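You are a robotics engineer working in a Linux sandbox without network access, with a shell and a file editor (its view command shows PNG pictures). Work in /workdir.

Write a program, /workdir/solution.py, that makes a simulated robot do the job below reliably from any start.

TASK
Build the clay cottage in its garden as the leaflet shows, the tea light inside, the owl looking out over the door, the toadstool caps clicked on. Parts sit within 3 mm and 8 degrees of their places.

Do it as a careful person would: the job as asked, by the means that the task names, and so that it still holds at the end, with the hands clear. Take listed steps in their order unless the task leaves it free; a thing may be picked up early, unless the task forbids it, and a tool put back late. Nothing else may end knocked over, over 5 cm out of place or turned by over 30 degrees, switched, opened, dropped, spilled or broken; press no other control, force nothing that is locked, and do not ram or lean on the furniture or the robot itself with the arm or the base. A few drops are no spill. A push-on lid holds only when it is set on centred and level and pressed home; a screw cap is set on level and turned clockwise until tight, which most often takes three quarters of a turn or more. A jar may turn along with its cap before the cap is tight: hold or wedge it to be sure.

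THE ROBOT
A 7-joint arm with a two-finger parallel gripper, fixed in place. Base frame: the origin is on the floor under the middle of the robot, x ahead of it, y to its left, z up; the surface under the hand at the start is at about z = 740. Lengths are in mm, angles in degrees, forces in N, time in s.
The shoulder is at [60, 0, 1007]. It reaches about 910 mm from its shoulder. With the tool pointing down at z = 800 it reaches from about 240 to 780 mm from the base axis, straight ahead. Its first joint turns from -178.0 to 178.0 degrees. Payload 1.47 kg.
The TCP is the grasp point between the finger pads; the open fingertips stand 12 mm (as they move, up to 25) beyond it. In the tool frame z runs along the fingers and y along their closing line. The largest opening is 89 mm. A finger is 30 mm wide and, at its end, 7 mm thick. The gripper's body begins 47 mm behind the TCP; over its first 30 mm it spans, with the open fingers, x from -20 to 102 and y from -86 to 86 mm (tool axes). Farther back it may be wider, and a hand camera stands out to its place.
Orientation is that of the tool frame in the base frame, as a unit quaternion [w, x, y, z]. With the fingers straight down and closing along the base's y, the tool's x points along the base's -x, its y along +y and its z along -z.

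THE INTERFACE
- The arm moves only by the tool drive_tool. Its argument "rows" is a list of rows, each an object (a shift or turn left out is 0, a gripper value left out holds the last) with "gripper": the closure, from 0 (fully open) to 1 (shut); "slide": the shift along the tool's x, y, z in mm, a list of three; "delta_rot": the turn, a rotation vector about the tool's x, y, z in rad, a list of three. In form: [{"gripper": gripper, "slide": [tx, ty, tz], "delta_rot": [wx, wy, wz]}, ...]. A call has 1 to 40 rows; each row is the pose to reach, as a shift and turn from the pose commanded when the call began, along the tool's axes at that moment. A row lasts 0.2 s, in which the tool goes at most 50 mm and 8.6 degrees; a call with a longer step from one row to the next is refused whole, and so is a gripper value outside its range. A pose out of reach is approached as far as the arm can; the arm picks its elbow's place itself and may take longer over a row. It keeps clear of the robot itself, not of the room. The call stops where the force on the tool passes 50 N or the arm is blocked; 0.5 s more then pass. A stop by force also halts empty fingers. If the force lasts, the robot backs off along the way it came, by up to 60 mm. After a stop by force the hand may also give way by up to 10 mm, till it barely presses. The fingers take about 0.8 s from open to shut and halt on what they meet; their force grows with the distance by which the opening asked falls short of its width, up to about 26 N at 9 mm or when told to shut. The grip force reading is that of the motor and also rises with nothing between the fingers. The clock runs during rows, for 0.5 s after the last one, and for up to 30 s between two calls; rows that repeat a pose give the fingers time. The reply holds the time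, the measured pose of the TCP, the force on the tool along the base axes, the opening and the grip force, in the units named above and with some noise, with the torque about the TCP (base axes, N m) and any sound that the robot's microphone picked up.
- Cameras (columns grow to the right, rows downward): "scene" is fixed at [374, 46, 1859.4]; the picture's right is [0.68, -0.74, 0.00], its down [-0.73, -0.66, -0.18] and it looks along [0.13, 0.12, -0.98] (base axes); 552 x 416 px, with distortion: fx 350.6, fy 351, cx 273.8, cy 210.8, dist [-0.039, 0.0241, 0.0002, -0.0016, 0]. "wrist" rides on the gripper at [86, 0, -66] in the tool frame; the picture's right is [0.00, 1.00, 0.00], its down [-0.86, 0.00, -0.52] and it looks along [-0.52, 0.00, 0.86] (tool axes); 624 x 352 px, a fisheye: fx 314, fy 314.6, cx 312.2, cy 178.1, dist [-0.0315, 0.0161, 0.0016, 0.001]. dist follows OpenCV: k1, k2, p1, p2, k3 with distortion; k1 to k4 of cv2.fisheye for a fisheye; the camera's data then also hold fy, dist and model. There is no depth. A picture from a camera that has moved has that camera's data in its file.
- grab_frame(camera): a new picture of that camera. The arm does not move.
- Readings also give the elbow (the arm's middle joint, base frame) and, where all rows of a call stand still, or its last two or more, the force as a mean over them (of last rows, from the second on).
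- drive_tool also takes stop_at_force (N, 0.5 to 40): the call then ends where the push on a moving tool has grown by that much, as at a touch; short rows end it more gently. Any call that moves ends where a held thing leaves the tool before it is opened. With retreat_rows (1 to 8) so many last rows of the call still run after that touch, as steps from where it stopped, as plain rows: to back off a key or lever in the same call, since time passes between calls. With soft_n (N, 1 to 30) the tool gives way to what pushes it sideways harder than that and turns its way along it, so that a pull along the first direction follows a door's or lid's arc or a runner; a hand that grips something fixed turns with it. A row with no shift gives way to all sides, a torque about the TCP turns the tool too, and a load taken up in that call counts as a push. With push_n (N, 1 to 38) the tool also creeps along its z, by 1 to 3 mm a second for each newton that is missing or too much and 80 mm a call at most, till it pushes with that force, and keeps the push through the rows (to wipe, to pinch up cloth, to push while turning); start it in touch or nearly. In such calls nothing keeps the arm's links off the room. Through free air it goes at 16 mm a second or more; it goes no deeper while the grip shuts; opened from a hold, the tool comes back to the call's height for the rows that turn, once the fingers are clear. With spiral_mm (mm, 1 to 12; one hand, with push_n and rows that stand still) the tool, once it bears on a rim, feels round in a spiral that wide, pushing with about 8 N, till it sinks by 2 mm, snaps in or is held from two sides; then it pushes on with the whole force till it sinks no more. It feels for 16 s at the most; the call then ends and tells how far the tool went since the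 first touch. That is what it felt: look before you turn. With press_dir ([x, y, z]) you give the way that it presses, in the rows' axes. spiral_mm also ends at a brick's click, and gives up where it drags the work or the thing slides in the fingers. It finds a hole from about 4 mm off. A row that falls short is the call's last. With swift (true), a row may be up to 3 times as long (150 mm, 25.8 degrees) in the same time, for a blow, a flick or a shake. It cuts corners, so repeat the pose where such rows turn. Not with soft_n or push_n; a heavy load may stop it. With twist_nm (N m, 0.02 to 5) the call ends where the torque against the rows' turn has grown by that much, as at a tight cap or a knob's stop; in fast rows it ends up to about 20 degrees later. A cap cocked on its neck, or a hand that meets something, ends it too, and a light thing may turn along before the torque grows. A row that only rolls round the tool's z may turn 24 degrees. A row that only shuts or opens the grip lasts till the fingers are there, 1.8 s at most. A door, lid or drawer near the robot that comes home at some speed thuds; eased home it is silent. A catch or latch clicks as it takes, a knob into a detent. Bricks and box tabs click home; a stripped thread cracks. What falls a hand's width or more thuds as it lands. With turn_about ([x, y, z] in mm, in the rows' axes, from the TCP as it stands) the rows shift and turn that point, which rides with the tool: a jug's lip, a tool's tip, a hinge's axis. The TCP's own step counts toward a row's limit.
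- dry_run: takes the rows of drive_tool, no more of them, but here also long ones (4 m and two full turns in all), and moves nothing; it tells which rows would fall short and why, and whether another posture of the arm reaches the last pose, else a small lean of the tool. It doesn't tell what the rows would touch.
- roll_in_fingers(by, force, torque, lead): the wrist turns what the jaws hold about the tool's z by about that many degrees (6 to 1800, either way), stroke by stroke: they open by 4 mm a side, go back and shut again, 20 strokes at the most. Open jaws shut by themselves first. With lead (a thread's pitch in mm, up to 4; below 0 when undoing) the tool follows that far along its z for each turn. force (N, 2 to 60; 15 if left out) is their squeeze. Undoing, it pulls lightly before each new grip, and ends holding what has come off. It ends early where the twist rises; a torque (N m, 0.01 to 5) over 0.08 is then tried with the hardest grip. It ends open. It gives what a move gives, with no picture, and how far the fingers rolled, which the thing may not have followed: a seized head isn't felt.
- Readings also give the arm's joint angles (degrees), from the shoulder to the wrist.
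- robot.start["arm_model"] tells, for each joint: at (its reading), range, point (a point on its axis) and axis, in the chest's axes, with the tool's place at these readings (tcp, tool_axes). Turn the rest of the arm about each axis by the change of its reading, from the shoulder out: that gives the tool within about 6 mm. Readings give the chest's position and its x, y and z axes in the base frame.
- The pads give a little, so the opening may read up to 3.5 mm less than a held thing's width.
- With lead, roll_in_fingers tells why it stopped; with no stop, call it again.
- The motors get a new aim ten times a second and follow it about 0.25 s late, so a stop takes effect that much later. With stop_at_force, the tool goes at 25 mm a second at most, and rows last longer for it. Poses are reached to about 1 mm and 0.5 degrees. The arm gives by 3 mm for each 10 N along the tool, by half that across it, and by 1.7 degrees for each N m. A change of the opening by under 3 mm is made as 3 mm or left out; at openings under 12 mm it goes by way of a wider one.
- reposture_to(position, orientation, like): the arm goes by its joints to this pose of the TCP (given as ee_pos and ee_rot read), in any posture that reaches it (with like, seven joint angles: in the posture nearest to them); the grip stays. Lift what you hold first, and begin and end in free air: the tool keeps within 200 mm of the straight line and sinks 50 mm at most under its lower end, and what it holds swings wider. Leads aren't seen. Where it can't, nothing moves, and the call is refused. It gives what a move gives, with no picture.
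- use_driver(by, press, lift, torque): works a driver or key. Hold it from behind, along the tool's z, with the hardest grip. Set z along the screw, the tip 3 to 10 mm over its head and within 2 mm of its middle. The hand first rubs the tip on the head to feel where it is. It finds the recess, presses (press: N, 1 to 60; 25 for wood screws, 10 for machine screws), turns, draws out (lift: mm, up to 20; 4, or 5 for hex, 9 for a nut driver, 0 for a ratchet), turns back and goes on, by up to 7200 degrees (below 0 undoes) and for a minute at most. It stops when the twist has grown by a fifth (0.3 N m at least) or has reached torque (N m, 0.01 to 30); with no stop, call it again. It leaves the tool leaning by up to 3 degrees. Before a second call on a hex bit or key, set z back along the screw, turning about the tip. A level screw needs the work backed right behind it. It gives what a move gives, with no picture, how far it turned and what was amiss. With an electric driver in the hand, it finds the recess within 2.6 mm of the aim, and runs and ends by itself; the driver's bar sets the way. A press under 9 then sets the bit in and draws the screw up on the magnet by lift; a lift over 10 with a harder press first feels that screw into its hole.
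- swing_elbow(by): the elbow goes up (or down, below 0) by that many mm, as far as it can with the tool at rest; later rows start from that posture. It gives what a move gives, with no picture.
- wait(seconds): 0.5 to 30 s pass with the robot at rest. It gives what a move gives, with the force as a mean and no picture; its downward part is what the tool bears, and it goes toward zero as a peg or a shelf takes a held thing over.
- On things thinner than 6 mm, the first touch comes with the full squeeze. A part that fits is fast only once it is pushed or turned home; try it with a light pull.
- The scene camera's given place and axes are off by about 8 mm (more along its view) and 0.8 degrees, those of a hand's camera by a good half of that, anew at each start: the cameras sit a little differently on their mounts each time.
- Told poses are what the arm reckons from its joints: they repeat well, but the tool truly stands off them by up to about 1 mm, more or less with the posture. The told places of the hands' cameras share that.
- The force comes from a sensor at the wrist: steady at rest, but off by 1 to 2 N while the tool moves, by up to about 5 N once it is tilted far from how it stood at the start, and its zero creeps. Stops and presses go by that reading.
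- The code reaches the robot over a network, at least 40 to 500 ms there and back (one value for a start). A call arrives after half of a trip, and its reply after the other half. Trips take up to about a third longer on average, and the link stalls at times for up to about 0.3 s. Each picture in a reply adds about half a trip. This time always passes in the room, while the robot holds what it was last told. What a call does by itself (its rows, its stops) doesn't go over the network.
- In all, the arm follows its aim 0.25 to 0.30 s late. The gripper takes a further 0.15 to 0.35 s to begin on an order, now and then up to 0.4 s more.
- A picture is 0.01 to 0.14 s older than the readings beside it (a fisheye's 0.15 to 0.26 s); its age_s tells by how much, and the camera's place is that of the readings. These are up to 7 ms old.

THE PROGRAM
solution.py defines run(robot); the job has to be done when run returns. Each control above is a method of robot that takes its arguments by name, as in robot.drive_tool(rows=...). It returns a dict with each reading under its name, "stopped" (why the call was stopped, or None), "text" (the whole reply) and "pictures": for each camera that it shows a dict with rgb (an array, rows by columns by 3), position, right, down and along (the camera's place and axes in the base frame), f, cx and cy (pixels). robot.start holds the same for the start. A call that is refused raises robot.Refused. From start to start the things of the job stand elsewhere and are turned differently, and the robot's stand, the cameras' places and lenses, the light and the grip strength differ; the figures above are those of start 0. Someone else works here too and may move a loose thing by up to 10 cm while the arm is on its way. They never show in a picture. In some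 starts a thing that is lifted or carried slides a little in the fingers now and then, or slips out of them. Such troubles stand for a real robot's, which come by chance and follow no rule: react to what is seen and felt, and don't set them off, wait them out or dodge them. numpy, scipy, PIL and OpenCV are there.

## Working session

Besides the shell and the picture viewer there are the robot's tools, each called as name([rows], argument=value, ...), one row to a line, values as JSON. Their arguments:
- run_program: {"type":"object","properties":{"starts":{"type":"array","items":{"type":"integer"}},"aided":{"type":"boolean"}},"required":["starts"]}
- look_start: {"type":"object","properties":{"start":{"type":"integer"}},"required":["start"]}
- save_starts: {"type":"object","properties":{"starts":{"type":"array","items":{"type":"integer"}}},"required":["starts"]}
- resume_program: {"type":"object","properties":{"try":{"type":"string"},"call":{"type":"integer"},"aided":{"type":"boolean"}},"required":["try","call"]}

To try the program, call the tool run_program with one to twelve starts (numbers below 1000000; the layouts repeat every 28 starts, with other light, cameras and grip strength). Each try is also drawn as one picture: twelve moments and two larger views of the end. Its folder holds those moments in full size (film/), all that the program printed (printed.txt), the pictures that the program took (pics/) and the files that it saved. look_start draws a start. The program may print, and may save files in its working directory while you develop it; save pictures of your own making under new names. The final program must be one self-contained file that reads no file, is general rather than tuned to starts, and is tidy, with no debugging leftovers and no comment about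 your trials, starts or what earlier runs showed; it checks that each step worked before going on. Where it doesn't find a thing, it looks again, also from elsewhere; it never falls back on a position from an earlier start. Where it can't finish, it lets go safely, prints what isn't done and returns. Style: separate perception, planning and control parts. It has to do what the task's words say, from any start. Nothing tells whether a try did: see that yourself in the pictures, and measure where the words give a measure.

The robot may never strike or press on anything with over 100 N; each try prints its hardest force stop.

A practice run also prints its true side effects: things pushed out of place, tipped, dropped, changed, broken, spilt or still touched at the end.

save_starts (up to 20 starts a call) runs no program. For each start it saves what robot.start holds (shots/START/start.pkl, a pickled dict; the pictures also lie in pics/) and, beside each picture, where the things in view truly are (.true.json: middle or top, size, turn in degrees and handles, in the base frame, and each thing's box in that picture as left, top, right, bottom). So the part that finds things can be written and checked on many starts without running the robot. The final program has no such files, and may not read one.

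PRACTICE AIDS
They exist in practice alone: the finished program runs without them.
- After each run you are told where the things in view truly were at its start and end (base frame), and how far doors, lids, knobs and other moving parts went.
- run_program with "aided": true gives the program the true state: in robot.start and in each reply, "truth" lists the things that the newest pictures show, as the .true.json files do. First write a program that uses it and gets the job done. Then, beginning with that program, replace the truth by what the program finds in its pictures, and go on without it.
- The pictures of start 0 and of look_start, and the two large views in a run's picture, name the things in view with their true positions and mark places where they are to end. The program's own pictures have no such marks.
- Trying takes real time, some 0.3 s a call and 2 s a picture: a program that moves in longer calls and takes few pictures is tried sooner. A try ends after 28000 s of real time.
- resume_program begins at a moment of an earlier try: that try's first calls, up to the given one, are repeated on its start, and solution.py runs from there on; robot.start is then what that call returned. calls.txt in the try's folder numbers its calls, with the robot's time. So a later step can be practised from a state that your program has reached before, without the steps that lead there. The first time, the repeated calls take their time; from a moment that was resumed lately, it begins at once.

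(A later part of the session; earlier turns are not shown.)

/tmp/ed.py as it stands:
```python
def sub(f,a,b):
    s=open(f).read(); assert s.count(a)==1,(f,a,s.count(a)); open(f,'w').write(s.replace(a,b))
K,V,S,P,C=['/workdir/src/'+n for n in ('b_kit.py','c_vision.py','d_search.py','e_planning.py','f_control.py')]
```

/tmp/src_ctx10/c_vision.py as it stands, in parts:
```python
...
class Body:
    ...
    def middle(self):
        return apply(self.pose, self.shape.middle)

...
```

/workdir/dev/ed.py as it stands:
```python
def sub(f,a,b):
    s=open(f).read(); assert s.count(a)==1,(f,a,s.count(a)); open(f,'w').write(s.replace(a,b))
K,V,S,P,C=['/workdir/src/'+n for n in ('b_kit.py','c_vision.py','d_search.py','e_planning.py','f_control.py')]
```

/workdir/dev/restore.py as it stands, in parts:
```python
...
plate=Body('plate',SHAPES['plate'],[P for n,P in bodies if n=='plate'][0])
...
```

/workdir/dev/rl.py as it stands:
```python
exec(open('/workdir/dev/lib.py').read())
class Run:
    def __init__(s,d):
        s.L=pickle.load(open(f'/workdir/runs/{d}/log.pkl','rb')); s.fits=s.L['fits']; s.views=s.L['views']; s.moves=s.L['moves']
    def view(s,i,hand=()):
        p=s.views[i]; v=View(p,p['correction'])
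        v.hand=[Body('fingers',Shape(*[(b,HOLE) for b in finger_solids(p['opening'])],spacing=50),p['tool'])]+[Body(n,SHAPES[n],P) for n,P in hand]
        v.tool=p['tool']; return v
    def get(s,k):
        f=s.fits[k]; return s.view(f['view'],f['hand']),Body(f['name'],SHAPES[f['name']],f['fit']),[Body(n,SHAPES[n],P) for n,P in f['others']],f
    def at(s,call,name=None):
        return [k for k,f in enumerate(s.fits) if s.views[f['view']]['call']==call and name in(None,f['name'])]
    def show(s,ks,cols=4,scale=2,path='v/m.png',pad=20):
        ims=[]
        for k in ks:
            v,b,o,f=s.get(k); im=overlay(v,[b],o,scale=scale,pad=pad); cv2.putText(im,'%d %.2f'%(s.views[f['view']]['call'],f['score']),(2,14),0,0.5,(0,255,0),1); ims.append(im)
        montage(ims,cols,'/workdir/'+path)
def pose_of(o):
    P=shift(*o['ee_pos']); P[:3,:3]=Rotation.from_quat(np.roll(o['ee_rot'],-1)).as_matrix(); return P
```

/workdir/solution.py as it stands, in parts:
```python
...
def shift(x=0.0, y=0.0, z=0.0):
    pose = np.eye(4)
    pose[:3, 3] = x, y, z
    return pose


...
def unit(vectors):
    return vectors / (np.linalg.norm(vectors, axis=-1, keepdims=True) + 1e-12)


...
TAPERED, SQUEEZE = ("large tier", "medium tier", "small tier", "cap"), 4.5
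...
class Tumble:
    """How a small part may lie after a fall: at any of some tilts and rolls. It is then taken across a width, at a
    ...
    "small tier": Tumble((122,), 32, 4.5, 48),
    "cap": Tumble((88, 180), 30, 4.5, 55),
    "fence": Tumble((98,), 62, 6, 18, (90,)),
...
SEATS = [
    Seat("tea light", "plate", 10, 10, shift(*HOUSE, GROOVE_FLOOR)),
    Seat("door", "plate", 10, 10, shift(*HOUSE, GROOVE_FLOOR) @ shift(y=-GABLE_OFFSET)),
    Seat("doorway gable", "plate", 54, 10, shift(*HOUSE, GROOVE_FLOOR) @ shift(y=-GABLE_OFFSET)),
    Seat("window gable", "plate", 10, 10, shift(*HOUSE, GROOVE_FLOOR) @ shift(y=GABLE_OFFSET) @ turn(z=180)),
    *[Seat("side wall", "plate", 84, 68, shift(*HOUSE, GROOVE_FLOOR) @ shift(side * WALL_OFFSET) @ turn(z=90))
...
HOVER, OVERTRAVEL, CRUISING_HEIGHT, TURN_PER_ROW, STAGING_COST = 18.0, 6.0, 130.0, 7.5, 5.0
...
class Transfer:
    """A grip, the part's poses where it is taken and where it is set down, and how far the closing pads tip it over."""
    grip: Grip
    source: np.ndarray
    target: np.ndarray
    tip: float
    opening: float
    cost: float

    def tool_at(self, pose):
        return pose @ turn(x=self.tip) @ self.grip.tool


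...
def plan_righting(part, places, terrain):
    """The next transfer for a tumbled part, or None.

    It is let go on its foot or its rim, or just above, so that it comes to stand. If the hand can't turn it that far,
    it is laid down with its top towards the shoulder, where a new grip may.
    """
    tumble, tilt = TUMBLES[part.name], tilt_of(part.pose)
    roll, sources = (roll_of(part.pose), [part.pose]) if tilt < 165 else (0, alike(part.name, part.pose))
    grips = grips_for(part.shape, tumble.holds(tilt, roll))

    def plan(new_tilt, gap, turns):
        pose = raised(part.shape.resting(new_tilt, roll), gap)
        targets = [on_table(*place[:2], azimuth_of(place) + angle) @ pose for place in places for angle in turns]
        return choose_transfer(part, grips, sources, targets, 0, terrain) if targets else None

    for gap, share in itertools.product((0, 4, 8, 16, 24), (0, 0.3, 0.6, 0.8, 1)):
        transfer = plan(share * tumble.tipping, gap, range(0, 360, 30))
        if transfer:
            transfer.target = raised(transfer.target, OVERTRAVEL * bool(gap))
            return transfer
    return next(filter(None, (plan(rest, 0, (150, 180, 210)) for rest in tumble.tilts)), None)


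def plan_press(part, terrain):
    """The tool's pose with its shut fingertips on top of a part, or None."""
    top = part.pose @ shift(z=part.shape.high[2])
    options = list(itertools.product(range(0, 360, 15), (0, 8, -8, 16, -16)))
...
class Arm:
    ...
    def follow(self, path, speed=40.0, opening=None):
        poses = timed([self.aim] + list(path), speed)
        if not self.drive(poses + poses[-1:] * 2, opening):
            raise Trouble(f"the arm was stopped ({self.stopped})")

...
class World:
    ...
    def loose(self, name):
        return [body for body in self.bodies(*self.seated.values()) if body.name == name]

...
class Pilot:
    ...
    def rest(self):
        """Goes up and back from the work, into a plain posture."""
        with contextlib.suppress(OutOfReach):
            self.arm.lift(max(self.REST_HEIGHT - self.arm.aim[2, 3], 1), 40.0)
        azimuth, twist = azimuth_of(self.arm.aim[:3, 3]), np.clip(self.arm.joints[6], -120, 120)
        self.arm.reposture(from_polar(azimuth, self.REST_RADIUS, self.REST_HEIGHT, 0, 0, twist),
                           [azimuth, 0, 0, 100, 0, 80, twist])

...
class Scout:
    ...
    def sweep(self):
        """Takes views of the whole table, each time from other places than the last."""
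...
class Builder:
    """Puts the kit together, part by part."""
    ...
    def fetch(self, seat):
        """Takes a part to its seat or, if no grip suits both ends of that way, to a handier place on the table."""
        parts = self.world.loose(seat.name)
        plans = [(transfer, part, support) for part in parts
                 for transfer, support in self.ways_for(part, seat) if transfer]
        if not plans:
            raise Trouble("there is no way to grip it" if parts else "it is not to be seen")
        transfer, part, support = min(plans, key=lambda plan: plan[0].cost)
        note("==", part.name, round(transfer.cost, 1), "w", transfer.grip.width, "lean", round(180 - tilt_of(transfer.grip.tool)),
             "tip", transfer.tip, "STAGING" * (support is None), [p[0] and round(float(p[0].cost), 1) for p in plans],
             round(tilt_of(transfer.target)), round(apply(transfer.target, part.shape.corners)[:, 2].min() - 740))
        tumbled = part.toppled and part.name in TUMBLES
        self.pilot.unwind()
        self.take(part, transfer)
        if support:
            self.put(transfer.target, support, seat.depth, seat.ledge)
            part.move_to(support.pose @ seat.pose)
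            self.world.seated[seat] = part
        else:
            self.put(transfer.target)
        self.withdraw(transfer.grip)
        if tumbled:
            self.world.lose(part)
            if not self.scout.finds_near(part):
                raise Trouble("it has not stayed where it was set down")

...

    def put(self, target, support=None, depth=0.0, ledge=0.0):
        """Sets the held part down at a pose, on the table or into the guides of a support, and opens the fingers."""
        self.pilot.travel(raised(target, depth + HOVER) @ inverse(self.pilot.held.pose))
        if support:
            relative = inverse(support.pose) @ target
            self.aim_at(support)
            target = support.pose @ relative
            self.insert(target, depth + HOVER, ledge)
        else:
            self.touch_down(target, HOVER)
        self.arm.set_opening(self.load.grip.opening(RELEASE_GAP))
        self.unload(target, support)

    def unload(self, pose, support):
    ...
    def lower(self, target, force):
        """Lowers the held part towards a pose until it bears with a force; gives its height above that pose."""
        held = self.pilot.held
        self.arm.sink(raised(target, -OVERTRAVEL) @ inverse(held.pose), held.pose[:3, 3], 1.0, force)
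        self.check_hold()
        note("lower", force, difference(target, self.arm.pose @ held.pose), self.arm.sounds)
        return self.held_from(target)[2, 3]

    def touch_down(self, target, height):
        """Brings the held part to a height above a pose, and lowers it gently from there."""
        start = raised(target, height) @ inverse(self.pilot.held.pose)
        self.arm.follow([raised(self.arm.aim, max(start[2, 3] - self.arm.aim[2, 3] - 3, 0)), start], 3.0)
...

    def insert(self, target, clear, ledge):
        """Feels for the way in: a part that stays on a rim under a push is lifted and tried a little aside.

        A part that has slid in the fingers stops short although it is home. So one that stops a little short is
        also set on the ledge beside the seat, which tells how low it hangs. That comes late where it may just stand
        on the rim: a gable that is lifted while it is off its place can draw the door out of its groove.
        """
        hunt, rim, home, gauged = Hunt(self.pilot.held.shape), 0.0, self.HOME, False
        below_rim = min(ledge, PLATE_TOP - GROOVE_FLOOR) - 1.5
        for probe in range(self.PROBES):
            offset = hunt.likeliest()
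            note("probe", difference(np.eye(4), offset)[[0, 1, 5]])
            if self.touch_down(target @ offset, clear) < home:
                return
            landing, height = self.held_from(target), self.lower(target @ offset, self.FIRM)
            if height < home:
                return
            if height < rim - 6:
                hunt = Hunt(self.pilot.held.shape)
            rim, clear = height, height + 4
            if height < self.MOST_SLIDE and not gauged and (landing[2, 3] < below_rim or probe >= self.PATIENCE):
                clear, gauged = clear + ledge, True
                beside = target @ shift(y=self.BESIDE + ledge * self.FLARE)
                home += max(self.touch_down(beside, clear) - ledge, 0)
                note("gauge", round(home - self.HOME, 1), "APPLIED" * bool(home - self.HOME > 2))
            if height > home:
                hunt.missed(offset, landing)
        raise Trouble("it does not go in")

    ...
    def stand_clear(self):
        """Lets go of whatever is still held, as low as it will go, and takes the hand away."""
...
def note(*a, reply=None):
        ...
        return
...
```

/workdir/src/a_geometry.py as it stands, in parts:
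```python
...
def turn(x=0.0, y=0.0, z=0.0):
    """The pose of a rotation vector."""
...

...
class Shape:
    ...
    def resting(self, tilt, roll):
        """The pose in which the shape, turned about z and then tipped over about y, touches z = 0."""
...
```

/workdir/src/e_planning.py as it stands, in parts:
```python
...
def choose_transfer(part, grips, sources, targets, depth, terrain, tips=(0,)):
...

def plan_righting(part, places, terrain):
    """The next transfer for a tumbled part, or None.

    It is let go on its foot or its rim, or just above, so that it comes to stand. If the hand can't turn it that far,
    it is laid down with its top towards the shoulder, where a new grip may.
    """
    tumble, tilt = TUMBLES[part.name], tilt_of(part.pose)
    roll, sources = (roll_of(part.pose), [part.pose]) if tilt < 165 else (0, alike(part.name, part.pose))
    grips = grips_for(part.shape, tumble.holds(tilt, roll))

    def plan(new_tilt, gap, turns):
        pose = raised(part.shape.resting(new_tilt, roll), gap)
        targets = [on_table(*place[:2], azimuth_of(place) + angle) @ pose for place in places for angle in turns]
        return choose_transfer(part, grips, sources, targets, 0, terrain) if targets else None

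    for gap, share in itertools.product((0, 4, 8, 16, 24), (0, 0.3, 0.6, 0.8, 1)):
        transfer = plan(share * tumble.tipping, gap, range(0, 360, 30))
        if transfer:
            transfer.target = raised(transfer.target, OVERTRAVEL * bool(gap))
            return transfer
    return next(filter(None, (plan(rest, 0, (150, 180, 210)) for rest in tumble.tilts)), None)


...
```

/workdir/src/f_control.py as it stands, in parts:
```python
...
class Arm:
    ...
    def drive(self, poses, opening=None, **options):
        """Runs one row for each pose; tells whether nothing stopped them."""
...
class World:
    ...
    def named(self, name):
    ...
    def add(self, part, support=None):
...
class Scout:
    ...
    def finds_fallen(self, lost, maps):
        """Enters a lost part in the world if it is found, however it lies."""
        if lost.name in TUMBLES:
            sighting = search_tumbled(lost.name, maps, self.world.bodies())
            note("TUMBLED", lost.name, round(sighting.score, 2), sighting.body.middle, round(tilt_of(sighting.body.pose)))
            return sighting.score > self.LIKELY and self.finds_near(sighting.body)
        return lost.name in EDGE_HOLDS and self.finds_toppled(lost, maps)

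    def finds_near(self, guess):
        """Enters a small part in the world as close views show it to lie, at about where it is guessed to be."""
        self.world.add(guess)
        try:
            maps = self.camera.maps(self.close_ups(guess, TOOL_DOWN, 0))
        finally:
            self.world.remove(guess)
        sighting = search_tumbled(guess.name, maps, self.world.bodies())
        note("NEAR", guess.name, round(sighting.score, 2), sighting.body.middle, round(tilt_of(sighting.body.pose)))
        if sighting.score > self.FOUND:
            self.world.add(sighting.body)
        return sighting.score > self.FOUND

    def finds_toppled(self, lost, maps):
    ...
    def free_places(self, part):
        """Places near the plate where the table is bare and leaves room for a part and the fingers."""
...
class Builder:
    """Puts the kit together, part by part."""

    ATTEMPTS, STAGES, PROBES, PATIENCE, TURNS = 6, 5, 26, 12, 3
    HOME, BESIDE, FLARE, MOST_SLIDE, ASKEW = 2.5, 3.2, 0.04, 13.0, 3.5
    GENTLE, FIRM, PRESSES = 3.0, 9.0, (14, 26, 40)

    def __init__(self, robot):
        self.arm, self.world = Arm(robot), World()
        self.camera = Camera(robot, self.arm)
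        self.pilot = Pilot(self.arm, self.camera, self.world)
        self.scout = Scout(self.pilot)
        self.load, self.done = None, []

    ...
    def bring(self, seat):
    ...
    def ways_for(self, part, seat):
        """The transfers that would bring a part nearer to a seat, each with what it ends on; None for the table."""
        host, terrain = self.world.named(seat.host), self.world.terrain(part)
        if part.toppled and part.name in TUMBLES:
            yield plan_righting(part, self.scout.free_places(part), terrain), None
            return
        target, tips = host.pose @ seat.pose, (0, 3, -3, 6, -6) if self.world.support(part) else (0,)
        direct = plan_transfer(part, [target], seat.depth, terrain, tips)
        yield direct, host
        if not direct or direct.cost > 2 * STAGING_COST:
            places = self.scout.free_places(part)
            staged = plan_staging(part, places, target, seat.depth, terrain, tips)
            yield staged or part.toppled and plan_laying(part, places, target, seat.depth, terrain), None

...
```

```bash
cd /workdir && cut -c1-200 runs/067_start180/notes.txt | grep -v "stock \|racked\|seated"; python3 - <<'EOF'
import pickle,numpy as np
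L=pickle.load(open('/workdir/runs/067_start180/log.pkl','rb'))
for c,n,k,o in L['moves']:
  if 'reach' in o['text'] or n!='drive_tool' or 68<c<80: print(c,n,len(k.get('rows',[])),o['ee_pos'],o['joint angles'],o['stopped'],[l for l in o['text'].split('\n') if 'reach' in l])
EOF
```

```text
[23] TOPPLED side wall 0.87 [123.33 721.41 745.01] 90
[31] measure side wall 0.83 [ 0.09  0.79  0.02  0.13 -0.18 -0.75]
[31] == side wall 22.0 w 72 lean 90 tip 0 STAGING [22.0] 90 0
[39] measure side wall 0.79 [ 0.02 -0.07 -0.09  0.04  0.   -0.  ]
[42]   fit side wall [-0.32  0.05  0.03  0.   -0.    0.24] 0.85 204
[44] gripped 71.9 72 [ 0.11  0.34 -0.46 -0.18 -0.11  0.14]
[46] LIFTED [('cottage side wall', [373.0, 450.0, 780.0], 0, -134.0), ('cottage side wall', [123.0, 722.0, 756.0], 90, -45.0)]
[46]    believed [123.47 721.31 755.82] 90.0 71.9
[48] heard thud
[48] TROUBLE the arm was stopped (stopped in row 5: the held thing left the tool; the commanded pose is now the measured one)
[72] TOPPLED side wall 0.92 [ 71.   677.85 762.54] 90
[81] measure side wall 0.69 [-0.37 -0.34  0.06  0.26  0.25 -0.88]
[81]   fit door [-0.05 -0.37  0.01  0.09 -0.    0.02] 0.59 75
[81] == side wall 19.0 w 72 lean 90 tip 0 STAGING [19.0] 90 0
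[90] measure side wall 0.76 [ 0.    0.    0.09  0.03  0.03 -0.07]
[93]   fit side wall [ 0.5  -0.11 -0.15  0.    0.01  0.03] 0.83 242
[95] gripped 71.9 72 [-0.24  0.16 -0.15 -0.08 -0.02  0.2 ]
[97] LIFTED [('cottage side wall', [373.0, 450.0, 780.0], 0, -134.0), ('cottage side wall', [71.0, 677.0, 775.0], 90, -45.0)]
[97]    believed [ 70.98 677.21 774.94] 89.8 71.9
[101] HOVER [('cottage side wall', [373.0, 450.0, 780.0], 0, -134.0), ('cottage side wall', [-19.0, 585.0, 758.0], 90, 8.0)]
[101]    believed [-18.68 584.56 762.28] 89.9 71.9
[103] lower 3.0 [-0.06  9.26 -0.13 -0.01  0.13  0.1 ] 
[106] LEFT [('cottage side wall', [373.0, 450.0, 780.0], 0, -134.0), ('cottage side wall', [-19.0, 585.0, 744.0], 90, 8.0)]
[106] == side wall 11.6 w 73.6 lean 42 tip 0 STAGING [11.6] 0 0
[114] measure side wall 0.83 [-0.06 -0.2  -0.35  0.01  0.11 -0.18]
[117]   fit side wall [ 0.55 -0.27  0.03  0.    0.01  0.11] 0.93 194
[119] gripped 73.5 73.6 [-0.18  0.08 -0.01 -0.24  0.11  0.12]
[121] LIFTED [('cottage side wall', [373.0, 450.0, 780.0], 0, -134.0), ('cottage side wall', [-19.0, 585.0, 756.0], 90, 8.0)]
[121]    believed [-18.67 585.13 756.13] 89.8 73.5
[125] HOVER [('cottage side wall', [373.0, 450.0, 780.0], 0, -134.0), ('cottage side wall', [-18.0, 584.0, 794.0], 0, 90.0)]
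[125]    believed [-17.97 584.25 793.65] 0.1 73.5
[127] lower 3.0 [ 0.3  -0.29 -0.15 -0.06 -0.15 -0.07] 
[130] LEFT [('cottage side wall', [373.0, 450.0, 780.0], 0, -134.0), ('cottage side wall', [-19.0, 585.0, 776.0], 0, 90.0)]
[130] == side wall 0.4 w 9 lean 3 tip 0  [0.4] 0 4
[133]   fit side wall [-0.36  0.4  -0.    0.   -0.   -0.02] 0.98 86
[136]   fit side wall [ 0.07  0.16 -0.1  -0.   -0.    0.11] 0.8 135
[138] gripped 8.7 9 [ 0.28  0.32  0.13  0.    0.08 -0.02]
[140] LIFTED [('cottage side wall', [373.0, 450.0, 780.0], 0, -134.0), ('cottage side wall', [-18.0, 584.0, 788.0], 1, 90.0)]
[140]    believed [-17.6  584.59 787.9 ] 0.0 8.7
[144]   fit plate [ 0.03  0.61 -0.1  -0.   -0.   -0.09] 0.84 990
[144] probe [0. 0. 0.]
[145] HOVER [('cottage side wall', [373.0, 450.0, 780.0], 0, -134.0), ('cottage side wall', [315.0, 505.0, 882.0], 0, 47.0)]
[145]    believed [316.46 505.48 881.99] 0.4 8.7
[149] lower 3.0 [-0.51 -0.1   0.66  0.26  0.05  0.22] 
[152] LEFT [('cottage side wall', [373.0, 450.0, 780.0], 0, -134.0), ('cottage side wall', [315.0, 505.0, 780.0], 0, 47.0)]
[156]   fit plate [-0.13 -0.22 -0.03 -0.   -0.    0.11] 0.76 725
[156]   fit side wall [-0.04  0.07 -0.   -0.   -0.    0.02] 0.95 76
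[159] cpu 33 s
2 reposture_to 0 [142.2, 391.3, 1109.8] [75.6, -14.6, 2.2, 108.6, 0.5, 86.0, -52.7] None []
51 reposture_to 0 [68.7, 399.3, 1110.2] [85.2, -15.0, 3.0, 109.1, 0.8, 85.6, -67.1] None []
69 drive_tool 14 [424.2, 210.1, 1130.7] [35.2, -34.6, -4.0, 133.3, -3.8, 50.2, 3.2] None []
71 drive_tool 14 [168.8, 405.9, 1130.3] [61.7, -35.0, 10.0, 133.0, 9.8, 51.0, -7.6] None []
73 drive_tool 20 [73.2, 600.6, 1130.4] [80.7, 36.5, 18.8, 39.4, -11.4, 105.3, -87.0] None []
74 drive_tool 13 [74.7, 677.6, 858.7] [79.8, 49.6, 15.4, 63.0, -12.5, 68.8, -85.4] None []
76 drive_tool 13 [52.7, 655.8, 858.9] [79.1, 34.5, 18.2, 93.4, -35.4, 43.8, -113.0] None []
77 drive_tool 3 [52.5, 655.7, 854.6] [79.2, 34.9, 18.1, 93.5, -35.7, 43.4, -112.7] None []
79 drive_tool 3 [52.4, 655.8, 856.7] [80.7, 34.4, 16.1, 93.6, -34.0, 43.1, -113.6] None []
158 reposture_to 0 [238.6, 357.6, 1109.8] [58.9, -14.7, 3.8, 108.8, 1.1, 85.9, 17.1] None []
```

```bash
cd /workdir && cp -r src /tmp/src_ctx11a && cat > /tmp/e3.py <<'EOF'
exec(open('/workdir/dev/ed.py').read())
sub(K,'"cap": Tumble((88, 180), 30, 4.5, 55),','"cap": Tumble((180,), 30, 4.5, 55),')
sub(P,'''    opening: float
    cost: float

    def tool_at''','''    opening: float
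    cost: float
    rolls: bool = False

    def tool_at''')
sub(P,'''    """A grip, the part's poses where it is taken and where it is set down, and how far the closing pads tip it over."""''',
'''    """A grip, the part's poses where it is taken and where it is set down, and how far the closing pads tip it over.

    One that rolls leaves the part on its rim, to be rolled on towards its foot.
    """''')
sub(P,'''    It is let go on its foot or its rim, or just above, so that it comes to stand. If the hand can't turn it that far,
    it is laid down with its top towards the shoulder, where a new grip may.
''','''    It is let go on its foot or its rim, or just above, so that it comes to stand. If the hand can't turn it that far,
    a flat part is rolled the rest of the way, and any other is laid down with its top towards the shoulder.
''')
sub(P,'''            return transfer
    return next(filter(None, (plan(rest, 0''','''            return transfer
    for steep in range(tumble.tipping + 5, 95, 5) if part.name in TAPERED else ():
        transfer = plan(steep, 0, range(0, 360, 30))
        if transfer:
            transfer.rolls = True
            return transfer
    return next(filter(None, (plan(rest, 0''')
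sub(C,'''            self.put(transfer.target)
        self.withdraw''','''            self.put(transfer.target, rolls=transfer.rolls)
        self.withdraw''')
sub(C,'def put(self, target, support=None, depth=0.0, ledge=0.0):','def put(self, target, support=None, depth=0.0, ledge=0.0, rolls=False):')
sub(C,'''            self.touch_down(target, HOVER)
''','''            self.touch_down(target, HOVER)
        if rolls:
            self.roll_over(target)
''')
sub(C,'''    def insert(self, target, clear, ledge):''','''    def roll_over(self, target):
        """Presses the held part's rim on the table and draws it along, so that it turns between the pads."""
        self.lower(target, self.FIRM)
        way = -unit(target[:3, 2] * (1, 1, 0)) * self.load.grip.width / 2
        self.arm.follow([shift(*way) @ self.arm.aim], 2.0)

    def insert(self, target, clear, ledge):''')
EOF
python3 /tmp/e3.py && cat > dev/j_cap.py <<'EOF'
def job(b):
    def truth(tag):
        o=b.camera.robot.grab_frame(camera="wrist"); note(tag,[(t['name'],t['centre'],t.get('tilt'),t['yaw']) for t in o['truth'] if 'cap' in t['name'] or 'toad' in t['name']], b.arm.pose[:3,3], b.arm.opening, b.camera.robot.wait(seconds=0.5)['force'])
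    ro=Builder.roll_over; wd=Builder.withdraw
    def roll(self,*a): truth('BEFORE'); ro(self,*a); truth('ROLLED')
    def withdraw(self,*a): truth('OPENED'); wd(self,*a); truth('LEFT')
    Builder.roll_over=roll; Builder.withdraw=withdraw
    b.pilot.rest(); b.scout.sweep()
    T=[p for p in b.world.loose('cap') if p.toppled]; loose=b.world.loose
    b.world.loose=lambda n: T
    b.fetch([s for s in SEATS if s.name=='cap'][0])
    b.stand_clear()
EOF
python3 dev/restore.py 062_start184 410 dev/j_cap.py; head -3 runs/062_start184/calls.txt; wc -l runs/062_start184/calls.txt;  sed -n '585,600p' runs/062_start184/calls.txt | awk '{printf "%s:%s:%s ", $1,$2,substr($4,1,1)}'; grep -o "'cap', \[\[[^]]*\], [^]]*\], [^]]*\]" solution.py
```

```text
1 1.5 s drive_tool
2 6.2 s drive_tool
3 6.2 s grab_frame
676 runs/062_start184/calls.txt
585:1577.5:g 586:1580.8:d 587:1582.0:d 588:1582.1:g 589:1590.9:d 590:1591.7:d 591:1591.8:g 592:1614.8:d 593:1618.8:d 594:1621.0:d 595:1621.1:g 596:1622.7:d 597:1631.3:d 598:1633.3:d 599:1633.4:g 600:1642.2:d 'cap', [[0.99998, -0.00619, 9e-05, 863.26352], [0.00619, 0.99998, -4e-05, -204.28943], [-9e-05, 4e-05, 1.0, 740.36103]
'cap', [[-0.06646, 0.99778, 0.00509, 575.8675], [0.99777, 0.06643, 0.00577, 316.0925], [0.00541, 0.00546, -0.99997, 757.0606]
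```

resume_program(try="062_start184", call=591, aided=true)

```text
start 184: the program ran to its end; ended at 1772 s after 70 calls; force stops 0; side effects: none; picture: runs/068_start184/film.png
truly, at the start (base frame, mm): garden plate middle [413.0, 231.0, 780.0], turned -37.0 degrees; electric tea light middle [681.0, -53.0, 758.0], turned -61.0 degrees; cottage door middle [192.0, 346.0, 773.0], turned -34.0 degrees; doorway gable middle [279.0, 478.0, 802.0], turned -34.0 degrees; cottage side wall middle [220.0, 389.0, 782.0], turned -34.0 degrees; window gable middle [308.0, 521.0, 802.0], turned -34.0 degrees; cottage side wall middle [249.0, 432.0, 782.0], turned -34.0 degrees; cottage roof middle [683.0, 118.0, 783.0], turned -156.0 degrees; chimney middle [475.0, 24.0, 759.0], turned 143.0 degrees; chimney pot middle [337.0, 91.0, 748.0], turned 151.0 degrees; little owl middle [593.0, -34.0, 759.0], turned -11.0 degrees; large fir tier middle [348.0, 608.0, 750.0], turned 129.0 degrees; medium fir tier middle [419.0, 508.0, 750.0], turned -179.0 degrees; small fir tier middle [232.0, 621.0, 757.0], turned 2.0 degrees; picket fence middle [800.0, 35.0, 759.0], turned -119.0 degrees; picket fence middle [628.0, -153.0, 759.0], turned 160.0 degrees
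truly, at the end (base frame, mm): garden plate middle [413.0, 231.0, 780.0], turned -37.0 degrees; electric tea light middle [115.0, 434.0, 758.0], turned 26.0 degrees; cottage door middle [192.0, 346.0, 773.0], turned -34.0 degrees; doorway gable middle [279.0, 478.0, 802.0], turned -34.0 degrees; cottage side wall middle [220.0, 389.0, 782.0], turned -34.0 degrees; window gable middle [308.0, 521.0, 802.0], turned -34.0 degrees; cottage side wall middle [249.0, 432.0, 782.0], turned -34.0 degrees; cottage roof middle [701.0, 59.0, 783.0], turned -157.0 degrees; chimney middle [122.0, 527.0, 759.0], turned 173.0 degrees; chimney pot middle [467.0, 383.0, 748.0], turned -108.0 degrees; little owl middle [586.0, -63.0, 759.0], turned 85.0 degrees; large fir tier middle [348.0, 608.0, 750.0], turned 129.0 degrees; medium fir tier middle [419.0, 508.0, 750.0], turned -179.0 degrees; small fir tier middle [232.0, 621.0, 757.0], turned 2.0 degrees; picket fence middle [809.0, 30.0, 759.0], turned -125.0 degrees; picket fence middle [668.0, -126.0, 759.0], turned 109.0 degrees
```

```bash
cd /workdir && cut -c1-220 runs/068_start184/notes.txt; ls runs/068_start184/pics | tail -14
```

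```text
[23] == cap 3.3 w 30 lean 116 tip 0 STAGING [3.3] 85 0
[34] measure cap 0.79 [ 0.63 -0.5  -0.34  0.48 -0.25 -0.6 ]
[37]   fit cap [-0.58  0.28  0.08 -0.   -0.    0.  ] 0.98 84
[39] gripped 29.2 30 [ 0.44  0.18  0.28 -0.14  0.    0.09]
[45] lower 3.0 [-0.62  0.33  0.08  0.04  0.14 -0.08] 
[47] BEFORE [('toadstool cap', [619.0, 176.0, 755.0], 85, 164.0)] [622.7 194.6 770. ] 29.2 [-1.2, -0.1, 0.8]
[48] lower 9.0 [-0.64  0.29 -0.12  0.04  0.14 -0.08] 
[51] ROLLED [('toadstool cap', [621.0, 190.0, 755.0], 85, 165.0)] [624.9 208.7 770. ] 29.2 [-0.6, -0.3, 0.2]
[54] OPENED [('toadstool cap', [616.0, 171.0, 749.0], 176, -136.0)] [625.7 209.4 770. ] 37.6 [-0.7, -0.2, 0.3]
[57] LEFT [('toadstool cap', [613.0, 169.0, 749.0], 180, -136.0)] [625.6 209.1 792.8] 37.6 [-0.6, 0.0, 0.4]
[67] NEAR cap 0.86 [613.24 169.8  748.52] 180
[70] cpu 31 s
701_wrist.json
701_wrist.png
704_wrist.json
704_wrist.png
707_wrist.json
707_wrist.png
711_wrist.json
711_wrist.png
715_wrist.json
715_wrist.png
718_wrist.json
718_wrist.png
721_wrist.json
721_wrist.png
```

```bash
cd /workdir && cat > /tmp/e4.py <<'EOF'
exec(open('/workdir/dev/ed.py').read())
sub(C,'''        self.lower(target, self.FIRM)
        way = -unit(target[:3, 2] * (1, 1, 0)) * self.load.grip.width / 2
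        self.arm.follow([shift(*way) @ self.arm.aim], 2.0)
''','''        way = -unit(target[:3, 2] * (1, 1, 0)) * self.load.grip.width / 2
        stroke = [shift(*way * share) @ self.arm.aim for share in np.linspace(-0.5, 1, 24).clip(0)]
        self.arm.drive(stroke, push_n=self.ROLLING, press_dir=(-self.arm.aim[2, :3]).tolist())
''')
sub(C,'GENTLE, FIRM, PRESSES = 3.0, 9.0, (14, 26, 40)','GENTLE, FIRM, ROLLING, PRESSES = 3.0, 9.0, 15.0, (14, 26, 40)')
EOF
python3 /tmp/e4.py && python3 dev/restore.py 062_start184 410 dev/j_cap.py
```

```text
(no output)
```

resume_program(try="062_start184", call=591, aided=true)

```text
start 184: the program ran to its end; ended at 1774 s after 69 calls; force stops 0; side effects: none; picture: runs/069_start184/film.png
truly, at the start (base frame, mm): garden plate middle [413.0, 231.0, 780.0], turned -37.0 degrees; electric tea light middle [681.0, -53.0, 758.0], turned -61.0 degrees; cottage door middle [192.0, 346.0, 773.0], turned -34.0 degrees; doorway gable middle [279.0, 478.0, 802.0], turned -34.0 degrees; cottage side wall middle [220.0, 389.0, 782.0], turned -34.0 degrees; window gable middle [308.0, 521.0, 802.0], turned -34.0 degrees; cottage side wall middle [249.0, 432.0, 782.0], turned -34.0 degrees; cottage roof middle [683.0, 118.0, 783.0], turned -156.0 degrees; chimney middle [475.0, 24.0, 759.0], turned 143.0 degrees; chimney pot middle [337.0, 91.0, 748.0], turned 151.0 degrees; little owl middle [593.0, -34.0, 759.0], turned -11.0 degrees; large fir tier middle [348.0, 608.0, 750.0], turned 129.0 degrees; medium fir tier middle [419.0, 508.0, 750.0], turned -179.0 degrees; small fir tier middle [232.0, 621.0, 757.0], turned 2.0 degrees; picket fence middle [800.0, 35.0, 759.0], turned -119.0 degrees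; picket fence middle [628.0, -153.0, 759.0], turned 160.0 degrees
truly, at the end (base frame, mm): garden plate middle [413.0, 231.0, 780.0], turned -37.0 degrees; electric tea light middle [115.0, 434.0, 758.0], turned 26.0 degrees; cottage door middle [192.0, 346.0, 773.0], turned -34.0 degrees; doorway gable middle [279.0, 478.0, 802.0], turned -34.0 degrees; cottage side wall middle [220.0, 389.0, 782.0], turned -34.0 degrees; window gable middle [308.0, 521.0, 802.0], turned -34.0 degrees; cottage side wall middle [249.0, 432.0, 782.0], turned -34.0 degrees; cottage roof middle [701.0, 59.0, 783.0], turned -157.0 degrees; chimney middle [122.0, 527.0, 759.0], turned 173.0 degrees; chimney pot middle [467.0, 383.0, 748.0], turned -108.0 degrees; little owl middle [586.0, -63.0, 759.0], turned 85.0 degrees; large fir tier middle [348.0, 608.0, 750.0], turned 129.0 degrees; medium fir tier middle [419.0, 508.0, 750.0], turned -179.0 degrees; small fir tier middle [232.0, 621.0, 757.0], turned 2.0 degrees; picket fence middle [809.0, 30.0, 759.0], turned -125.0 degrees; picket fence middle [668.0, -126.0, 759.0], turned 109.0 degrees
```

```bash
cd /workdir && cut -c1-220 runs/069_start184/notes.txt; python3 - <<'EOF'
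import pickle,numpy as np
L=pickle.load(open('/workdir/runs/069_start184/log.pkl','rb'))
for c,n,k,o in L['moves']:
  if 'push_n' in k: print(o['text'])
EOF
```

```text
[23] == cap 3.3 w 30 lean 116 tip 0 STAGING [3.3] 85 0
[34] measure cap 0.88 [ 0.49 -0.39 -0.08  0.28  0.1  -0.25]
[37]   fit cap [-0.27  0.12  0.08 -0.   -0.    0.  ] 0.95 84
[39] gripped 29.2 30 [ 0.01 -0.15  0.18  0.01 -0.1   0.06]
[45] lower 3.0 [ 0.18  0.33 -0.34  0.04  0.25 -0.08] 
[47] BEFORE [('toadstool cap', [619.0, 177.0, 755.0], 85, 164.0)] [622.7 194.6 769.5] 29.2 [-0.6, -0.1, 0.4]
[50] ROLLED [('toadstool cap', [625.0, 186.0, 755.0], 84, 163.0)] [628.  203.6 769. ] 29.2 [-2.4, -8.3, 14.1]
[53] OPENED [('toadstool cap', [621.0, 168.0, 748.0], 180, -147.0)] [627.8 204.1 769. ] 37.3 [-0.7, -0.1, 0.2]
[56] LEFT [('toadstool cap', [621.0, 167.0, 749.0], 180, -147.0)] [625.7 209.1 784.2] 37.6 [-0.6, 0.0, 0.2]
[66] NEAR cap 0.89 [620.95 167.79 748.43] 180
[69] cpu 32 s
time_s: 1731.2
ee_pos: [628.0, 203.6, 769.0]
ee_rot: [0.169, 0.748, 0.608, -0.207]
force: [-2.4, -8.2, 14.1]
torque: [-0.13, 0.2, 0.17]
opening: 29.2
grasp_force: 19.7
joint angles: [28.9, 57.6, -0.6, 63.5, -23.0, 80.9, -41.6]
elbow: [302.0, 131.8, 1119.9]
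joints allow a turn about the tool's z of: [240.0, -140.0]
chest position: [-0.3, -0.2, 1006.9]
chest axes: [[1.0, 0.0, 0.0003], [0.0, 1.0, 0.0003], [-0.0003, -0.0003, 1.0]]
```

```bash
cd /workdir && sed -i 's/3.0, 9.0, 15.0, (14/3.0, 9.0, 30.0, (14/; s/np.linspace(-0.5, 1, 24).clip(0)/np.linspace(-0.5, 1.5, 32).clip(0)/' src/f_control.py && python3 dev/restore.py 062_start184 410 dev/j_cap.py
```

```text
(no output)
```

resume_program(try="062_start184", call=591, aided=true)

```text
start 184: the program ran to its end; ended at 1773 s after 67 calls; force stops 0; side effects: none; picture: runs/070_start184/film.png
truly, at the start (base frame, mm): garden plate middle [413.0, 231.0, 780.0], turned -37.0 degrees; electric tea light middle [681.0, -53.0, 758.0], turned -61.0 degrees; cottage door middle [192.0, 346.0, 773.0], turned -34.0 degrees; doorway gable middle [279.0, 478.0, 802.0], turned -34.0 degrees; cottage side wall middle [220.0, 389.0, 782.0], turned -34.0 degrees; window gable middle [308.0, 521.0, 802.0], turned -34.0 degrees; cottage side wall middle [249.0, 432.0, 782.0], turned -34.0 degrees; cottage roof middle [683.0, 118.0, 783.0], turned -156.0 degrees; chimney middle [475.0, 24.0, 759.0], turned 143.0 degrees; chimney pot middle [337.0, 91.0, 748.0], turned 151.0 degrees; little owl middle [593.0, -34.0, 759.0], turned -11.0 degrees; large fir tier middle [348.0, 608.0, 750.0], turned 129.0 degrees; medium fir tier middle [419.0, 508.0, 750.0], turned -179.0 degrees; small fir tier middle [232.0, 621.0, 757.0], turned 2.0 degrees; picket fence middle [800.0, 35.0, 759.0], turned -119.0 degrees; picket fence middle [628.0, -153.0, 759.0], turned 160.0 degrees
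truly, at the end (base frame, mm): garden plate middle [413.0, 231.0, 780.0], turned -37.0 degrees; electric tea light middle [115.0, 434.0, 758.0], turned 26.0 degrees; cottage door middle [192.0, 346.0, 773.0], turned -34.0 degrees; doorway gable middle [279.0, 478.0, 802.0], turned -34.0 degrees; cottage side wall middle [220.0, 389.0, 782.0], turned -34.0 degrees; window gable middle [308.0, 521.0, 802.0], turned -34.0 degrees; cottage side wall middle [249.0, 432.0, 782.0], turned -34.0 degrees; cottage roof middle [701.0, 59.0, 783.0], turned -157.0 degrees; chimney middle [122.0, 527.0, 759.0], turned 173.0 degrees; chimney pot middle [467.0, 383.0, 748.0], turned -108.0 degrees; little owl middle [586.0, -63.0, 759.0], turned 85.0 degrees; large fir tier middle [348.0, 608.0, 750.0], turned 129.0 degrees; medium fir tier middle [419.0, 508.0, 750.0], turned -179.0 degrees; small fir tier middle [232.0, 621.0, 757.0], turned 2.0 degrees; picket fence middle [809.0, 30.0, 759.0], turned -125.0 degrees; picket fence middle [668.0, -126.0, 759.0], turned 109.0 degrees
JOB TROUBLE it has not stayed where it was set down
```

```bash
cd /workdir && cut -c1-220 runs/070_start184/notes.txt
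```

```text
[23] == cap 3.3 w 30 lean 116 tip 0 STAGING [3.3] 85 0
[34] measure cap 0.73 [ 0.59 -0.39 -0.3   0.22  0.32  0.45]
[37]   fit cap [-0.62  0.17  0.13 -0.    0.    0.  ] 0.99 84
[39] gripped 29.2 30 [-0.37 -0.17 -0.04  0.08  0.11 -0.19]
[45] lower 3.0 [ 0.74  0.29  0.22 -0.03 -0.14 -0.08] 
[47] BEFORE [('toadstool cap', [619.0, 176.0, 755.0], 84, 163.0)] [622.5 193.9 769.3] 29.2 [-0.8, 0.0, 0.6]
[50] ROLLED [('toadstool cap', [628.0, 187.0, 756.0], 83, 162.0)] [631.7 205.7 768.9] 28.8 [-8.0, -15.6, 29.5]
[53] OPENED [('toadstool cap', [624.0, 167.0, 748.0], 176, -147.0)] [632.1 206.6 768.9] 37.3 [-0.6, -0.2, 0.3]
[56] LEFT [('toadstool cap', [625.0, 168.0, 748.0], 179, -147.0)] [627.  216.4 775.6] 37.3 [-0.6, 0.0, 0.4]
[66] NEAR cap 0.39 [614.64 155.68 748.79] 180
[67] cpu 34 s
```

```bash
cd /workdir && cp /tmp/src_ctx11a/*.py src/ && cat > /tmp/e5.py <<'EOF'
exec(open('/workdir/dev/ed.py').read())
sub(K,'"cap": Tumble((88, 180), 30, 4.5, 55),','"cap": Tumble((92, 180), 30, 4.5, 55),')
sub(P,'def plan_righting(part, places, terrain):','''def beside_plate(plate, gap):
    """Places along the plate's four sides, at a gap from them, with x pointing at the plate."""
    return [plate.pose @ turn(z=90 * side) @ shift(-plate.shape.high[side % 2] - gap, along)
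            for side in range(4) for along in (-50, 0, 50)]


def plan_righting(part, places, plate, terrain):''')
sub(P,'''    it is laid down with its top towards the shoulder, where a new grip may.
''','''    it is laid down with its top towards the shoulder, where a new grip may. A cap won't stay on its rim by itself, so
    its top is set against the plate.
''')
sub(P,'''            return transfer
    return next(filter(None, (plan(rest, 0''','''            return transfer
    if part.name == "cap" and tilt > 135:
        propped = [place @ part.shape.resting(90, roll) for place in beside_plate(plate, part.shape.high[2] + 1)]
        transfer = choose_transfer(part, grips, sources, propped, 0, terrain)
        if transfer:
            return transfer
    return next(filter(None, (plan(rest, 0''')
sub(C,'yield plan_righting(part, self.scout.free_places(part), terrain), None','yield plan_righting(part, self.scout.free_places(part), self.world.named("plate"), terrain), None')
sub(C,'''            return sighting.score > self.LIKELY and self.finds_near(sighting.body)''','''            enough = self.SEEN if sighting.score > self.SURE else self.FOUND
            return sighting.score > self.LIKELY and self.finds_near(sighting.body, enough)''')
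sub(C,'def finds_near(self, guess):','def finds_near(self, guess, enough=SEEN):')
sub(C,'''        if sighting.score > self.FOUND:
            self.world.add(sighting.body)
        return sighting.score > self.FOUND
''','''        if sighting.score > enough:
            self.world.add(sighting.body)
        return sighting.score > enough
''')
EOF
python3 /tmp/e5.py && cat > dev/j_cap.py <<'EOF'
def job(b):
    def truth(tag):
        o=b.camera.robot.grab_frame(camera="wrist"); note(tag,[(t['name'],t['centre'],t.get('tilt'),t['yaw']) for t in o['truth'] if 'cap' in t['name'] or 'toad' in t['name']], b.arm.pose[:3,3], b.arm.opening)
    wd=Builder.withdraw
    def withdraw(self,*a): truth('OPENED'); wd(self,*a); truth('LEFT')
    Builder.withdraw=withdraw
    b.pilot.rest(); b.scout.sweep()
    loose=b.world.loose
    b.world.loose=lambda n: [p for p in loose(n) if p.middle[0]<800]
    b.bring([s for s in SEATS if s.name=='cap'][0])
    b.stand_clear()
EOF
python3 dev/restore.py 062_start184 410 dev/j_cap.py
```

```text
(no output)
```

resume_program(try="062_start184", call=591, aided=true)

```text
start 184: the program ran to its end; ended at 1922 s after 121 calls; force stops 0; side effects: none; picture: runs/071_start184/film.png
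truly, at the start (base frame, mm): garden plate middle [413.0, 231.0, 780.0], turned -37.0 degrees; electric tea light middle [681.0, -53.0, 758.0], turned -61.0 degrees; cottage door middle [192.0, 346.0, 773.0], turned -34.0 degrees; doorway gable middle [279.0, 478.0, 802.0], turned -34.0 degrees; cottage side wall middle [220.0, 389.0, 782.0], turned -34.0 degrees; window gable middle [308.0, 521.0, 802.0], turned -34.0 degrees; cottage side wall middle [249.0, 432.0, 782.0], turned -34.0 degrees; cottage roof middle [683.0, 118.0, 783.0], turned -156.0 degrees; chimney middle [475.0, 24.0, 759.0], turned 143.0 degrees; chimney pot middle [337.0, 91.0, 748.0], turned 151.0 degrees; little owl middle [593.0, -34.0, 759.0], turned -11.0 degrees; large fir tier middle [348.0, 608.0, 750.0], turned 129.0 degrees; medium fir tier middle [419.0, 508.0, 750.0], turned -179.0 degrees; small fir tier middle [232.0, 621.0, 757.0], turned 2.0 degrees; picket fence middle [800.0, 35.0, 759.0], turned -119.0 degrees; picket fence middle [628.0, -153.0, 759.0], turned 160.0 degrees
truly, at the end (base frame, mm): garden plate middle [413.0, 231.0, 780.0], turned -37.0 degrees; electric tea light middle [115.0, 434.0, 758.0], turned 26.0 degrees; cottage door middle [192.0, 346.0, 773.0], turned -34.0 degrees; doorway gable middle [279.0, 478.0, 802.0], turned -34.0 degrees; cottage side wall middle [220.0, 389.0, 782.0], turned -34.0 degrees; window gable middle [308.0, 521.0, 802.0], turned -34.0 degrees; cottage side wall middle [249.0, 432.0, 782.0], turned -34.0 degrees; cottage roof middle [701.0, 59.0, 783.0], turned -157.0 degrees; chimney middle [122.0, 527.0, 759.0], turned 173.0 degrees; chimney pot middle [467.0, 383.0, 748.0], turned -108.0 degrees; little owl middle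 [586.0, -63.0, 759.0], turned 85.0 degrees; large fir tier middle [348.0, 608.0, 750.0], turned 129.0 degrees; medium fir tier middle [419.0, 508.0, 750.0], turned -179.0 degrees; small fir tier middle [232.0, 621.0, 757.0], turned 2.0 degrees; picket fence middle [809.0, 30.0, 759.0], turned -125.0 degrees; picket fence middle [668.0, -126.0, 759.0], turned 109.0 degrees
```

```bash
cd /workdir && cut -c1-220 runs/071_start184/notes.txt
```

```text
[23] == cap 3.5 w 30 lean 120 tip 0 STAGING [3.5] 90 0
[34] measure cap 0.81 [-0.37 -0.54 -0.27  0.03 -0.09  1.04]
[37]   fit cap [-0.71  0.53  0.07 -0.   -0.   -0.  ] 0.97 78
[39] gripped 28.8 30 [-0.2   0.24  0.2  -0.16 -0.08  0.08]
[45] lower 3.0 [ 0.66 -0.75  0.11 -0.    0.06 -0.09] 
[47] OPENED [('toadstool cap', [393.0, 120.0, 755.0], 90, 144.0)] [381.4 105.4 769.4] 37.3
[49] LEFT [('toadstool cap', [393.0, 120.0, 755.0], 90, 144.0)] [381.4 105.  792.6] 37.3
[60] NEAR cap 0.66 [393.33 119.9  755.28] 92
[60] == cap 2.6 w 30 lean 48 tip 0 STAGING [2.6] 33 0
[72] measure cap 0.71 [ 0.03  0.42 -0.07  1.31 -2.62 -0.57]
[76]   fit cap [-0.   -0.    0.15 -0.    0.    0.  ] 0.37 94
[78] gripped 29.2 30 [-0.2  -0.36  0.43 -0.03 -0.17  0.08]
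[84] lower 3.0 [-0.81 -0.07  0.7  -0.14 -0.09  0.16] 
[86] OPENED [('toadstool cap', [622.0, 185.0, 749.0], 0, -26.0)] [632.  188.7 769.1] 37.3
[88] LEFT [('toadstool cap', [622.0, 185.0, 749.0], 0, -26.0)] [632.1 188.8 792.7] 37.3
[98] NEAR cap 0.78 [621.84 185.29 749.33] 0
[98] == cap 1.0 w 30 lean 0 tip 0  [1.0] 0 34
[101]   fit cap [ 0.8  -0.16 -0.    0.   -0.   -0.  ] 0.9 77
[104]   fit cap [-0.19  0.14 -0.04 -0.   -0.    0.  ] 0.8 82
[106] gripped 29.2 30 [-0.06  0.09  0.1   0.21  0.15 -0.15]
[111]   fit plate [ 0.23  0.16  0.    0.    0.   -0.07] 0.93 570
[111] probe [0. 0. 0.]
[113] lower 3.0 [-0.1   0.21  3.31  0.08 -0.15  0.04] 
[114] lower 9.0 [-0.01  0.17 -0.09  0.08 -0.15  0.04] 
[116] OPENED [('toadstool cap', [442.0, 182.0, 782.0], 0, -20.0)] [441.2 182.2 800.1] 37.6
[118] LEFT [('toadstool cap', [442.0, 182.0, 782.0], 0, -20.0)] [441.4 182.1 821.1] 37.6
[121] cpu 43 s
```

```bash
cd /workdir && cp -r src /tmp/src_ctx11b && (echo "NAME='large tier';TILT=0"; cat dev/j_tier.py) > /tmp/j4.py && python3 dev/restore.py 031_start159 288 /tmp/j4.py
```

```text
(no output)
```

resume_program(try="029_start159", call=292, aided=true)

```text
start 159: the program ran to its end; ended at 1199 s after 131 calls; force stops 0; side effects: none; picture: runs/072_start159/film.png
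truly, at the start (base frame, mm): garden plate middle [450.0, 243.0, 780.0], turned 156.0 degrees; electric tea light middle [865.0, 114.0, 758.0], turned 43.0 degrees; cottage door middle [266.0, 357.0, 773.0], turned -42.0 degrees; doorway gable middle [372.0, 475.0, 802.0], turned -42.0 degrees; cottage side wall middle [301.0, 396.0, 782.0], turned -42.0 degrees; window gable middle [406.0, 514.0, 802.0], turned -42.0 degrees; cottage side wall middle [335.0, 434.0, 782.0], turned -42.0 degrees; cottage roof middle [734.0, 127.0, 783.0], turned -43.0 degrees; chimney middle [577.0, 75.0, 759.0], turned 71.0 degrees; chimney pot middle [786.0, 39.0, 748.0], turned 180.0 degrees; little owl middle [692.0, 41.0, 759.0], turned -125.0 degrees; large fir tier middle [226.0, 481.0, 750.0], turned -147.0 degrees; medium fir tier middle [529.0, 431.0, 750.0], turned 119.0 degrees; small fir tier middle [407.0, 594.0, 757.0], turned 126.0 degrees; picket fence middle [622.0, 25.0, 759.0], turned 8.0 degrees; picket fence middle [661.0, -120.0, 759.0], turned -79.0 degrees
truly, at the end (base frame, mm): garden plate middle [450.0, 243.0, 780.0], turned 156.0 degrees; window gable middle [462.0, 168.0, 800.0], turned -24.0 degrees; cottage roof middle [478.0, 204.0, 841.0], turned -24.0 degrees; chimney middle [464.0, 172.0, 894.0], turned 156.0 degrees; chimney pot middle [465.0, 172.0, 913.0], turned -167.0 degrees; little owl middle [494.0, 237.0, 894.0], turned 156.0 degrees; large fir tier middle [368.0, 234.0, 780.0], turned 75.0 degrees; medium fir tier middle [529.0, 431.0, 750.0], turned 119.0 degrees; small fir tier middle [407.0, 594.0, 757.0], turned 126.0 degrees; picket fence middle [622.0, 25.0, 759.0], turned 8.0 degrees; picket fence middle [661.0, -120.0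, 759.0], turned -79.0 degrees; toadstool cap middle [615.0, 444.0, 749.0], turned 65.0 degrees; toadstool cap middle [701.0, 286.0, 749.0], turned -54.0 degrees; slab holder middle [336.0, 433.0, 747.0], turned -41.0 degrees
large tier: the arm was stopped (stopped in row 6: the held thing left the tool; the commanded pose is now the measured one)
```

```bash
cd /workdir && cut -c1-200 runs/072_start159/notes.txt | grep -v "stock \|racked"
```

```text
[23] TUMBLED large tier 0.81 [281.37 473.49 750.  ] 180
[30] NEAR large tier 0.76 [281.49 473.07 749.54] 180
[30]   fit door [-0.05  0.61  0.01 -0.15 -0.02 -0.01] 0.9 50
[30] seated door 0.9
[30] seated owl 0.79
[30] seated chimney pot 0.89
[30] == large tier 2.2 w 54 lean 116 tip 0 STAGING [2.2] 68 30
[37] measure large tier 0.7 [-0.11 -0.06  0.09  0.11  0.32 -0.11]
[40]   fit large tier [-0.54  0.26 -0.09 -0.   -0.   -0.  ] 0.63 148
[42] gripped 53.6 54 [0.28 0.05 0.08 0.06 0.39 0.06]
[47] HOVER [('large fir tier', [175.0, 479.0, 817.0], 68, -10.0)]
[47]    believed [175.28 477.97 817.2 ] 68.0 53.6
[49] lower 3.0 [ 5.03 -0.12 -1.65 -0.24  0.05 -0.02] 
[52] LEFT [('large fir tier', [209.0, 448.0, 750.0], 180, 116.0)]
[59] NEAR large tier 0.86 [209.92 447.58 749.41] 180
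[59] == large tier 2.2 w 54 lean 116 tip 0 STAGING [2.2] 68 30
[66] measure large tier 0.86 [ 0.19 -0.11  0.13 -0.15  0.14 -0.06]
[69]   fit large tier [-0.56  0.42 -0.15 -0.    0.   -0.  ] 0.83 148
[71] gripped 52.9 54 [ 0.49 -0.03  0.19 -0.02  0.14 -0.02]
[73] TROUBLE the arm was stopped (stopped in row 6: the held thing left the tool; the commanded pose is now the measured one)
[97] TUMBLED large tier 0.87 [152.8  467.84 750.05] 0
[104] NEAR large tier 0.86 [153.04 467.21 750.22] 0
[104]   fit door [ 0.09 -0.11 -0.01  0.04 -0.01 -0.01] 0.68 75
[104] seated door 0.68
[104]   fit window gable [ 0.02 -0.16 -0.01 -0.01  0.03  0.03] 0.95 60
[104] seated window gable 0.95
[104] seated owl 0.73
[104] seated chimney pot 0.91
[104] == large tier 0.2 w 54 lean 0 tip 0  [0.2] 0 30
[106]   fit large tier [ 0.18 -0.   -0.01 -0.   -0.    0.  ] 0.97 206
[109]   fit large tier [ 0.01  0.15  0.09 -0.   -0.   -0.01] 0.89 208
[111] gripped 53.3 54 [-0.07  0.24 -0.04  0.14 -0.19 -0.02]
[116]   fit plate [-0.71  0.18 -0.02  0.   -0.    0.02] 0.93 442
[116] probe [0. 0. 0.]
[117] HOVER [('large fir tier', [367.0, 234.0, 848.0], 0, 75.0)]
[117]    believed [367.21 233.91 848.12] 0.3 53.3
[119] lower 3.0 [-0.18  0.16 47.8   0.05 -0.11 -0.01] 
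[121] lower 9.0 [-0.25 -0.    0.4   0.05 -0.11 -0.01] 
[124] LEFT [('large fir tier', [368.0, 234.0, 780.0], 0, 75.0)]
[127]   fit plate [ 0.22  0.22 -0.06  0.   -0.   -0.06] 0.89 433
[127]   fit large tier [-0.5 -0.3  0.   0.  -0.   0. ] 0.85 192
[130] cpu 89 s
```

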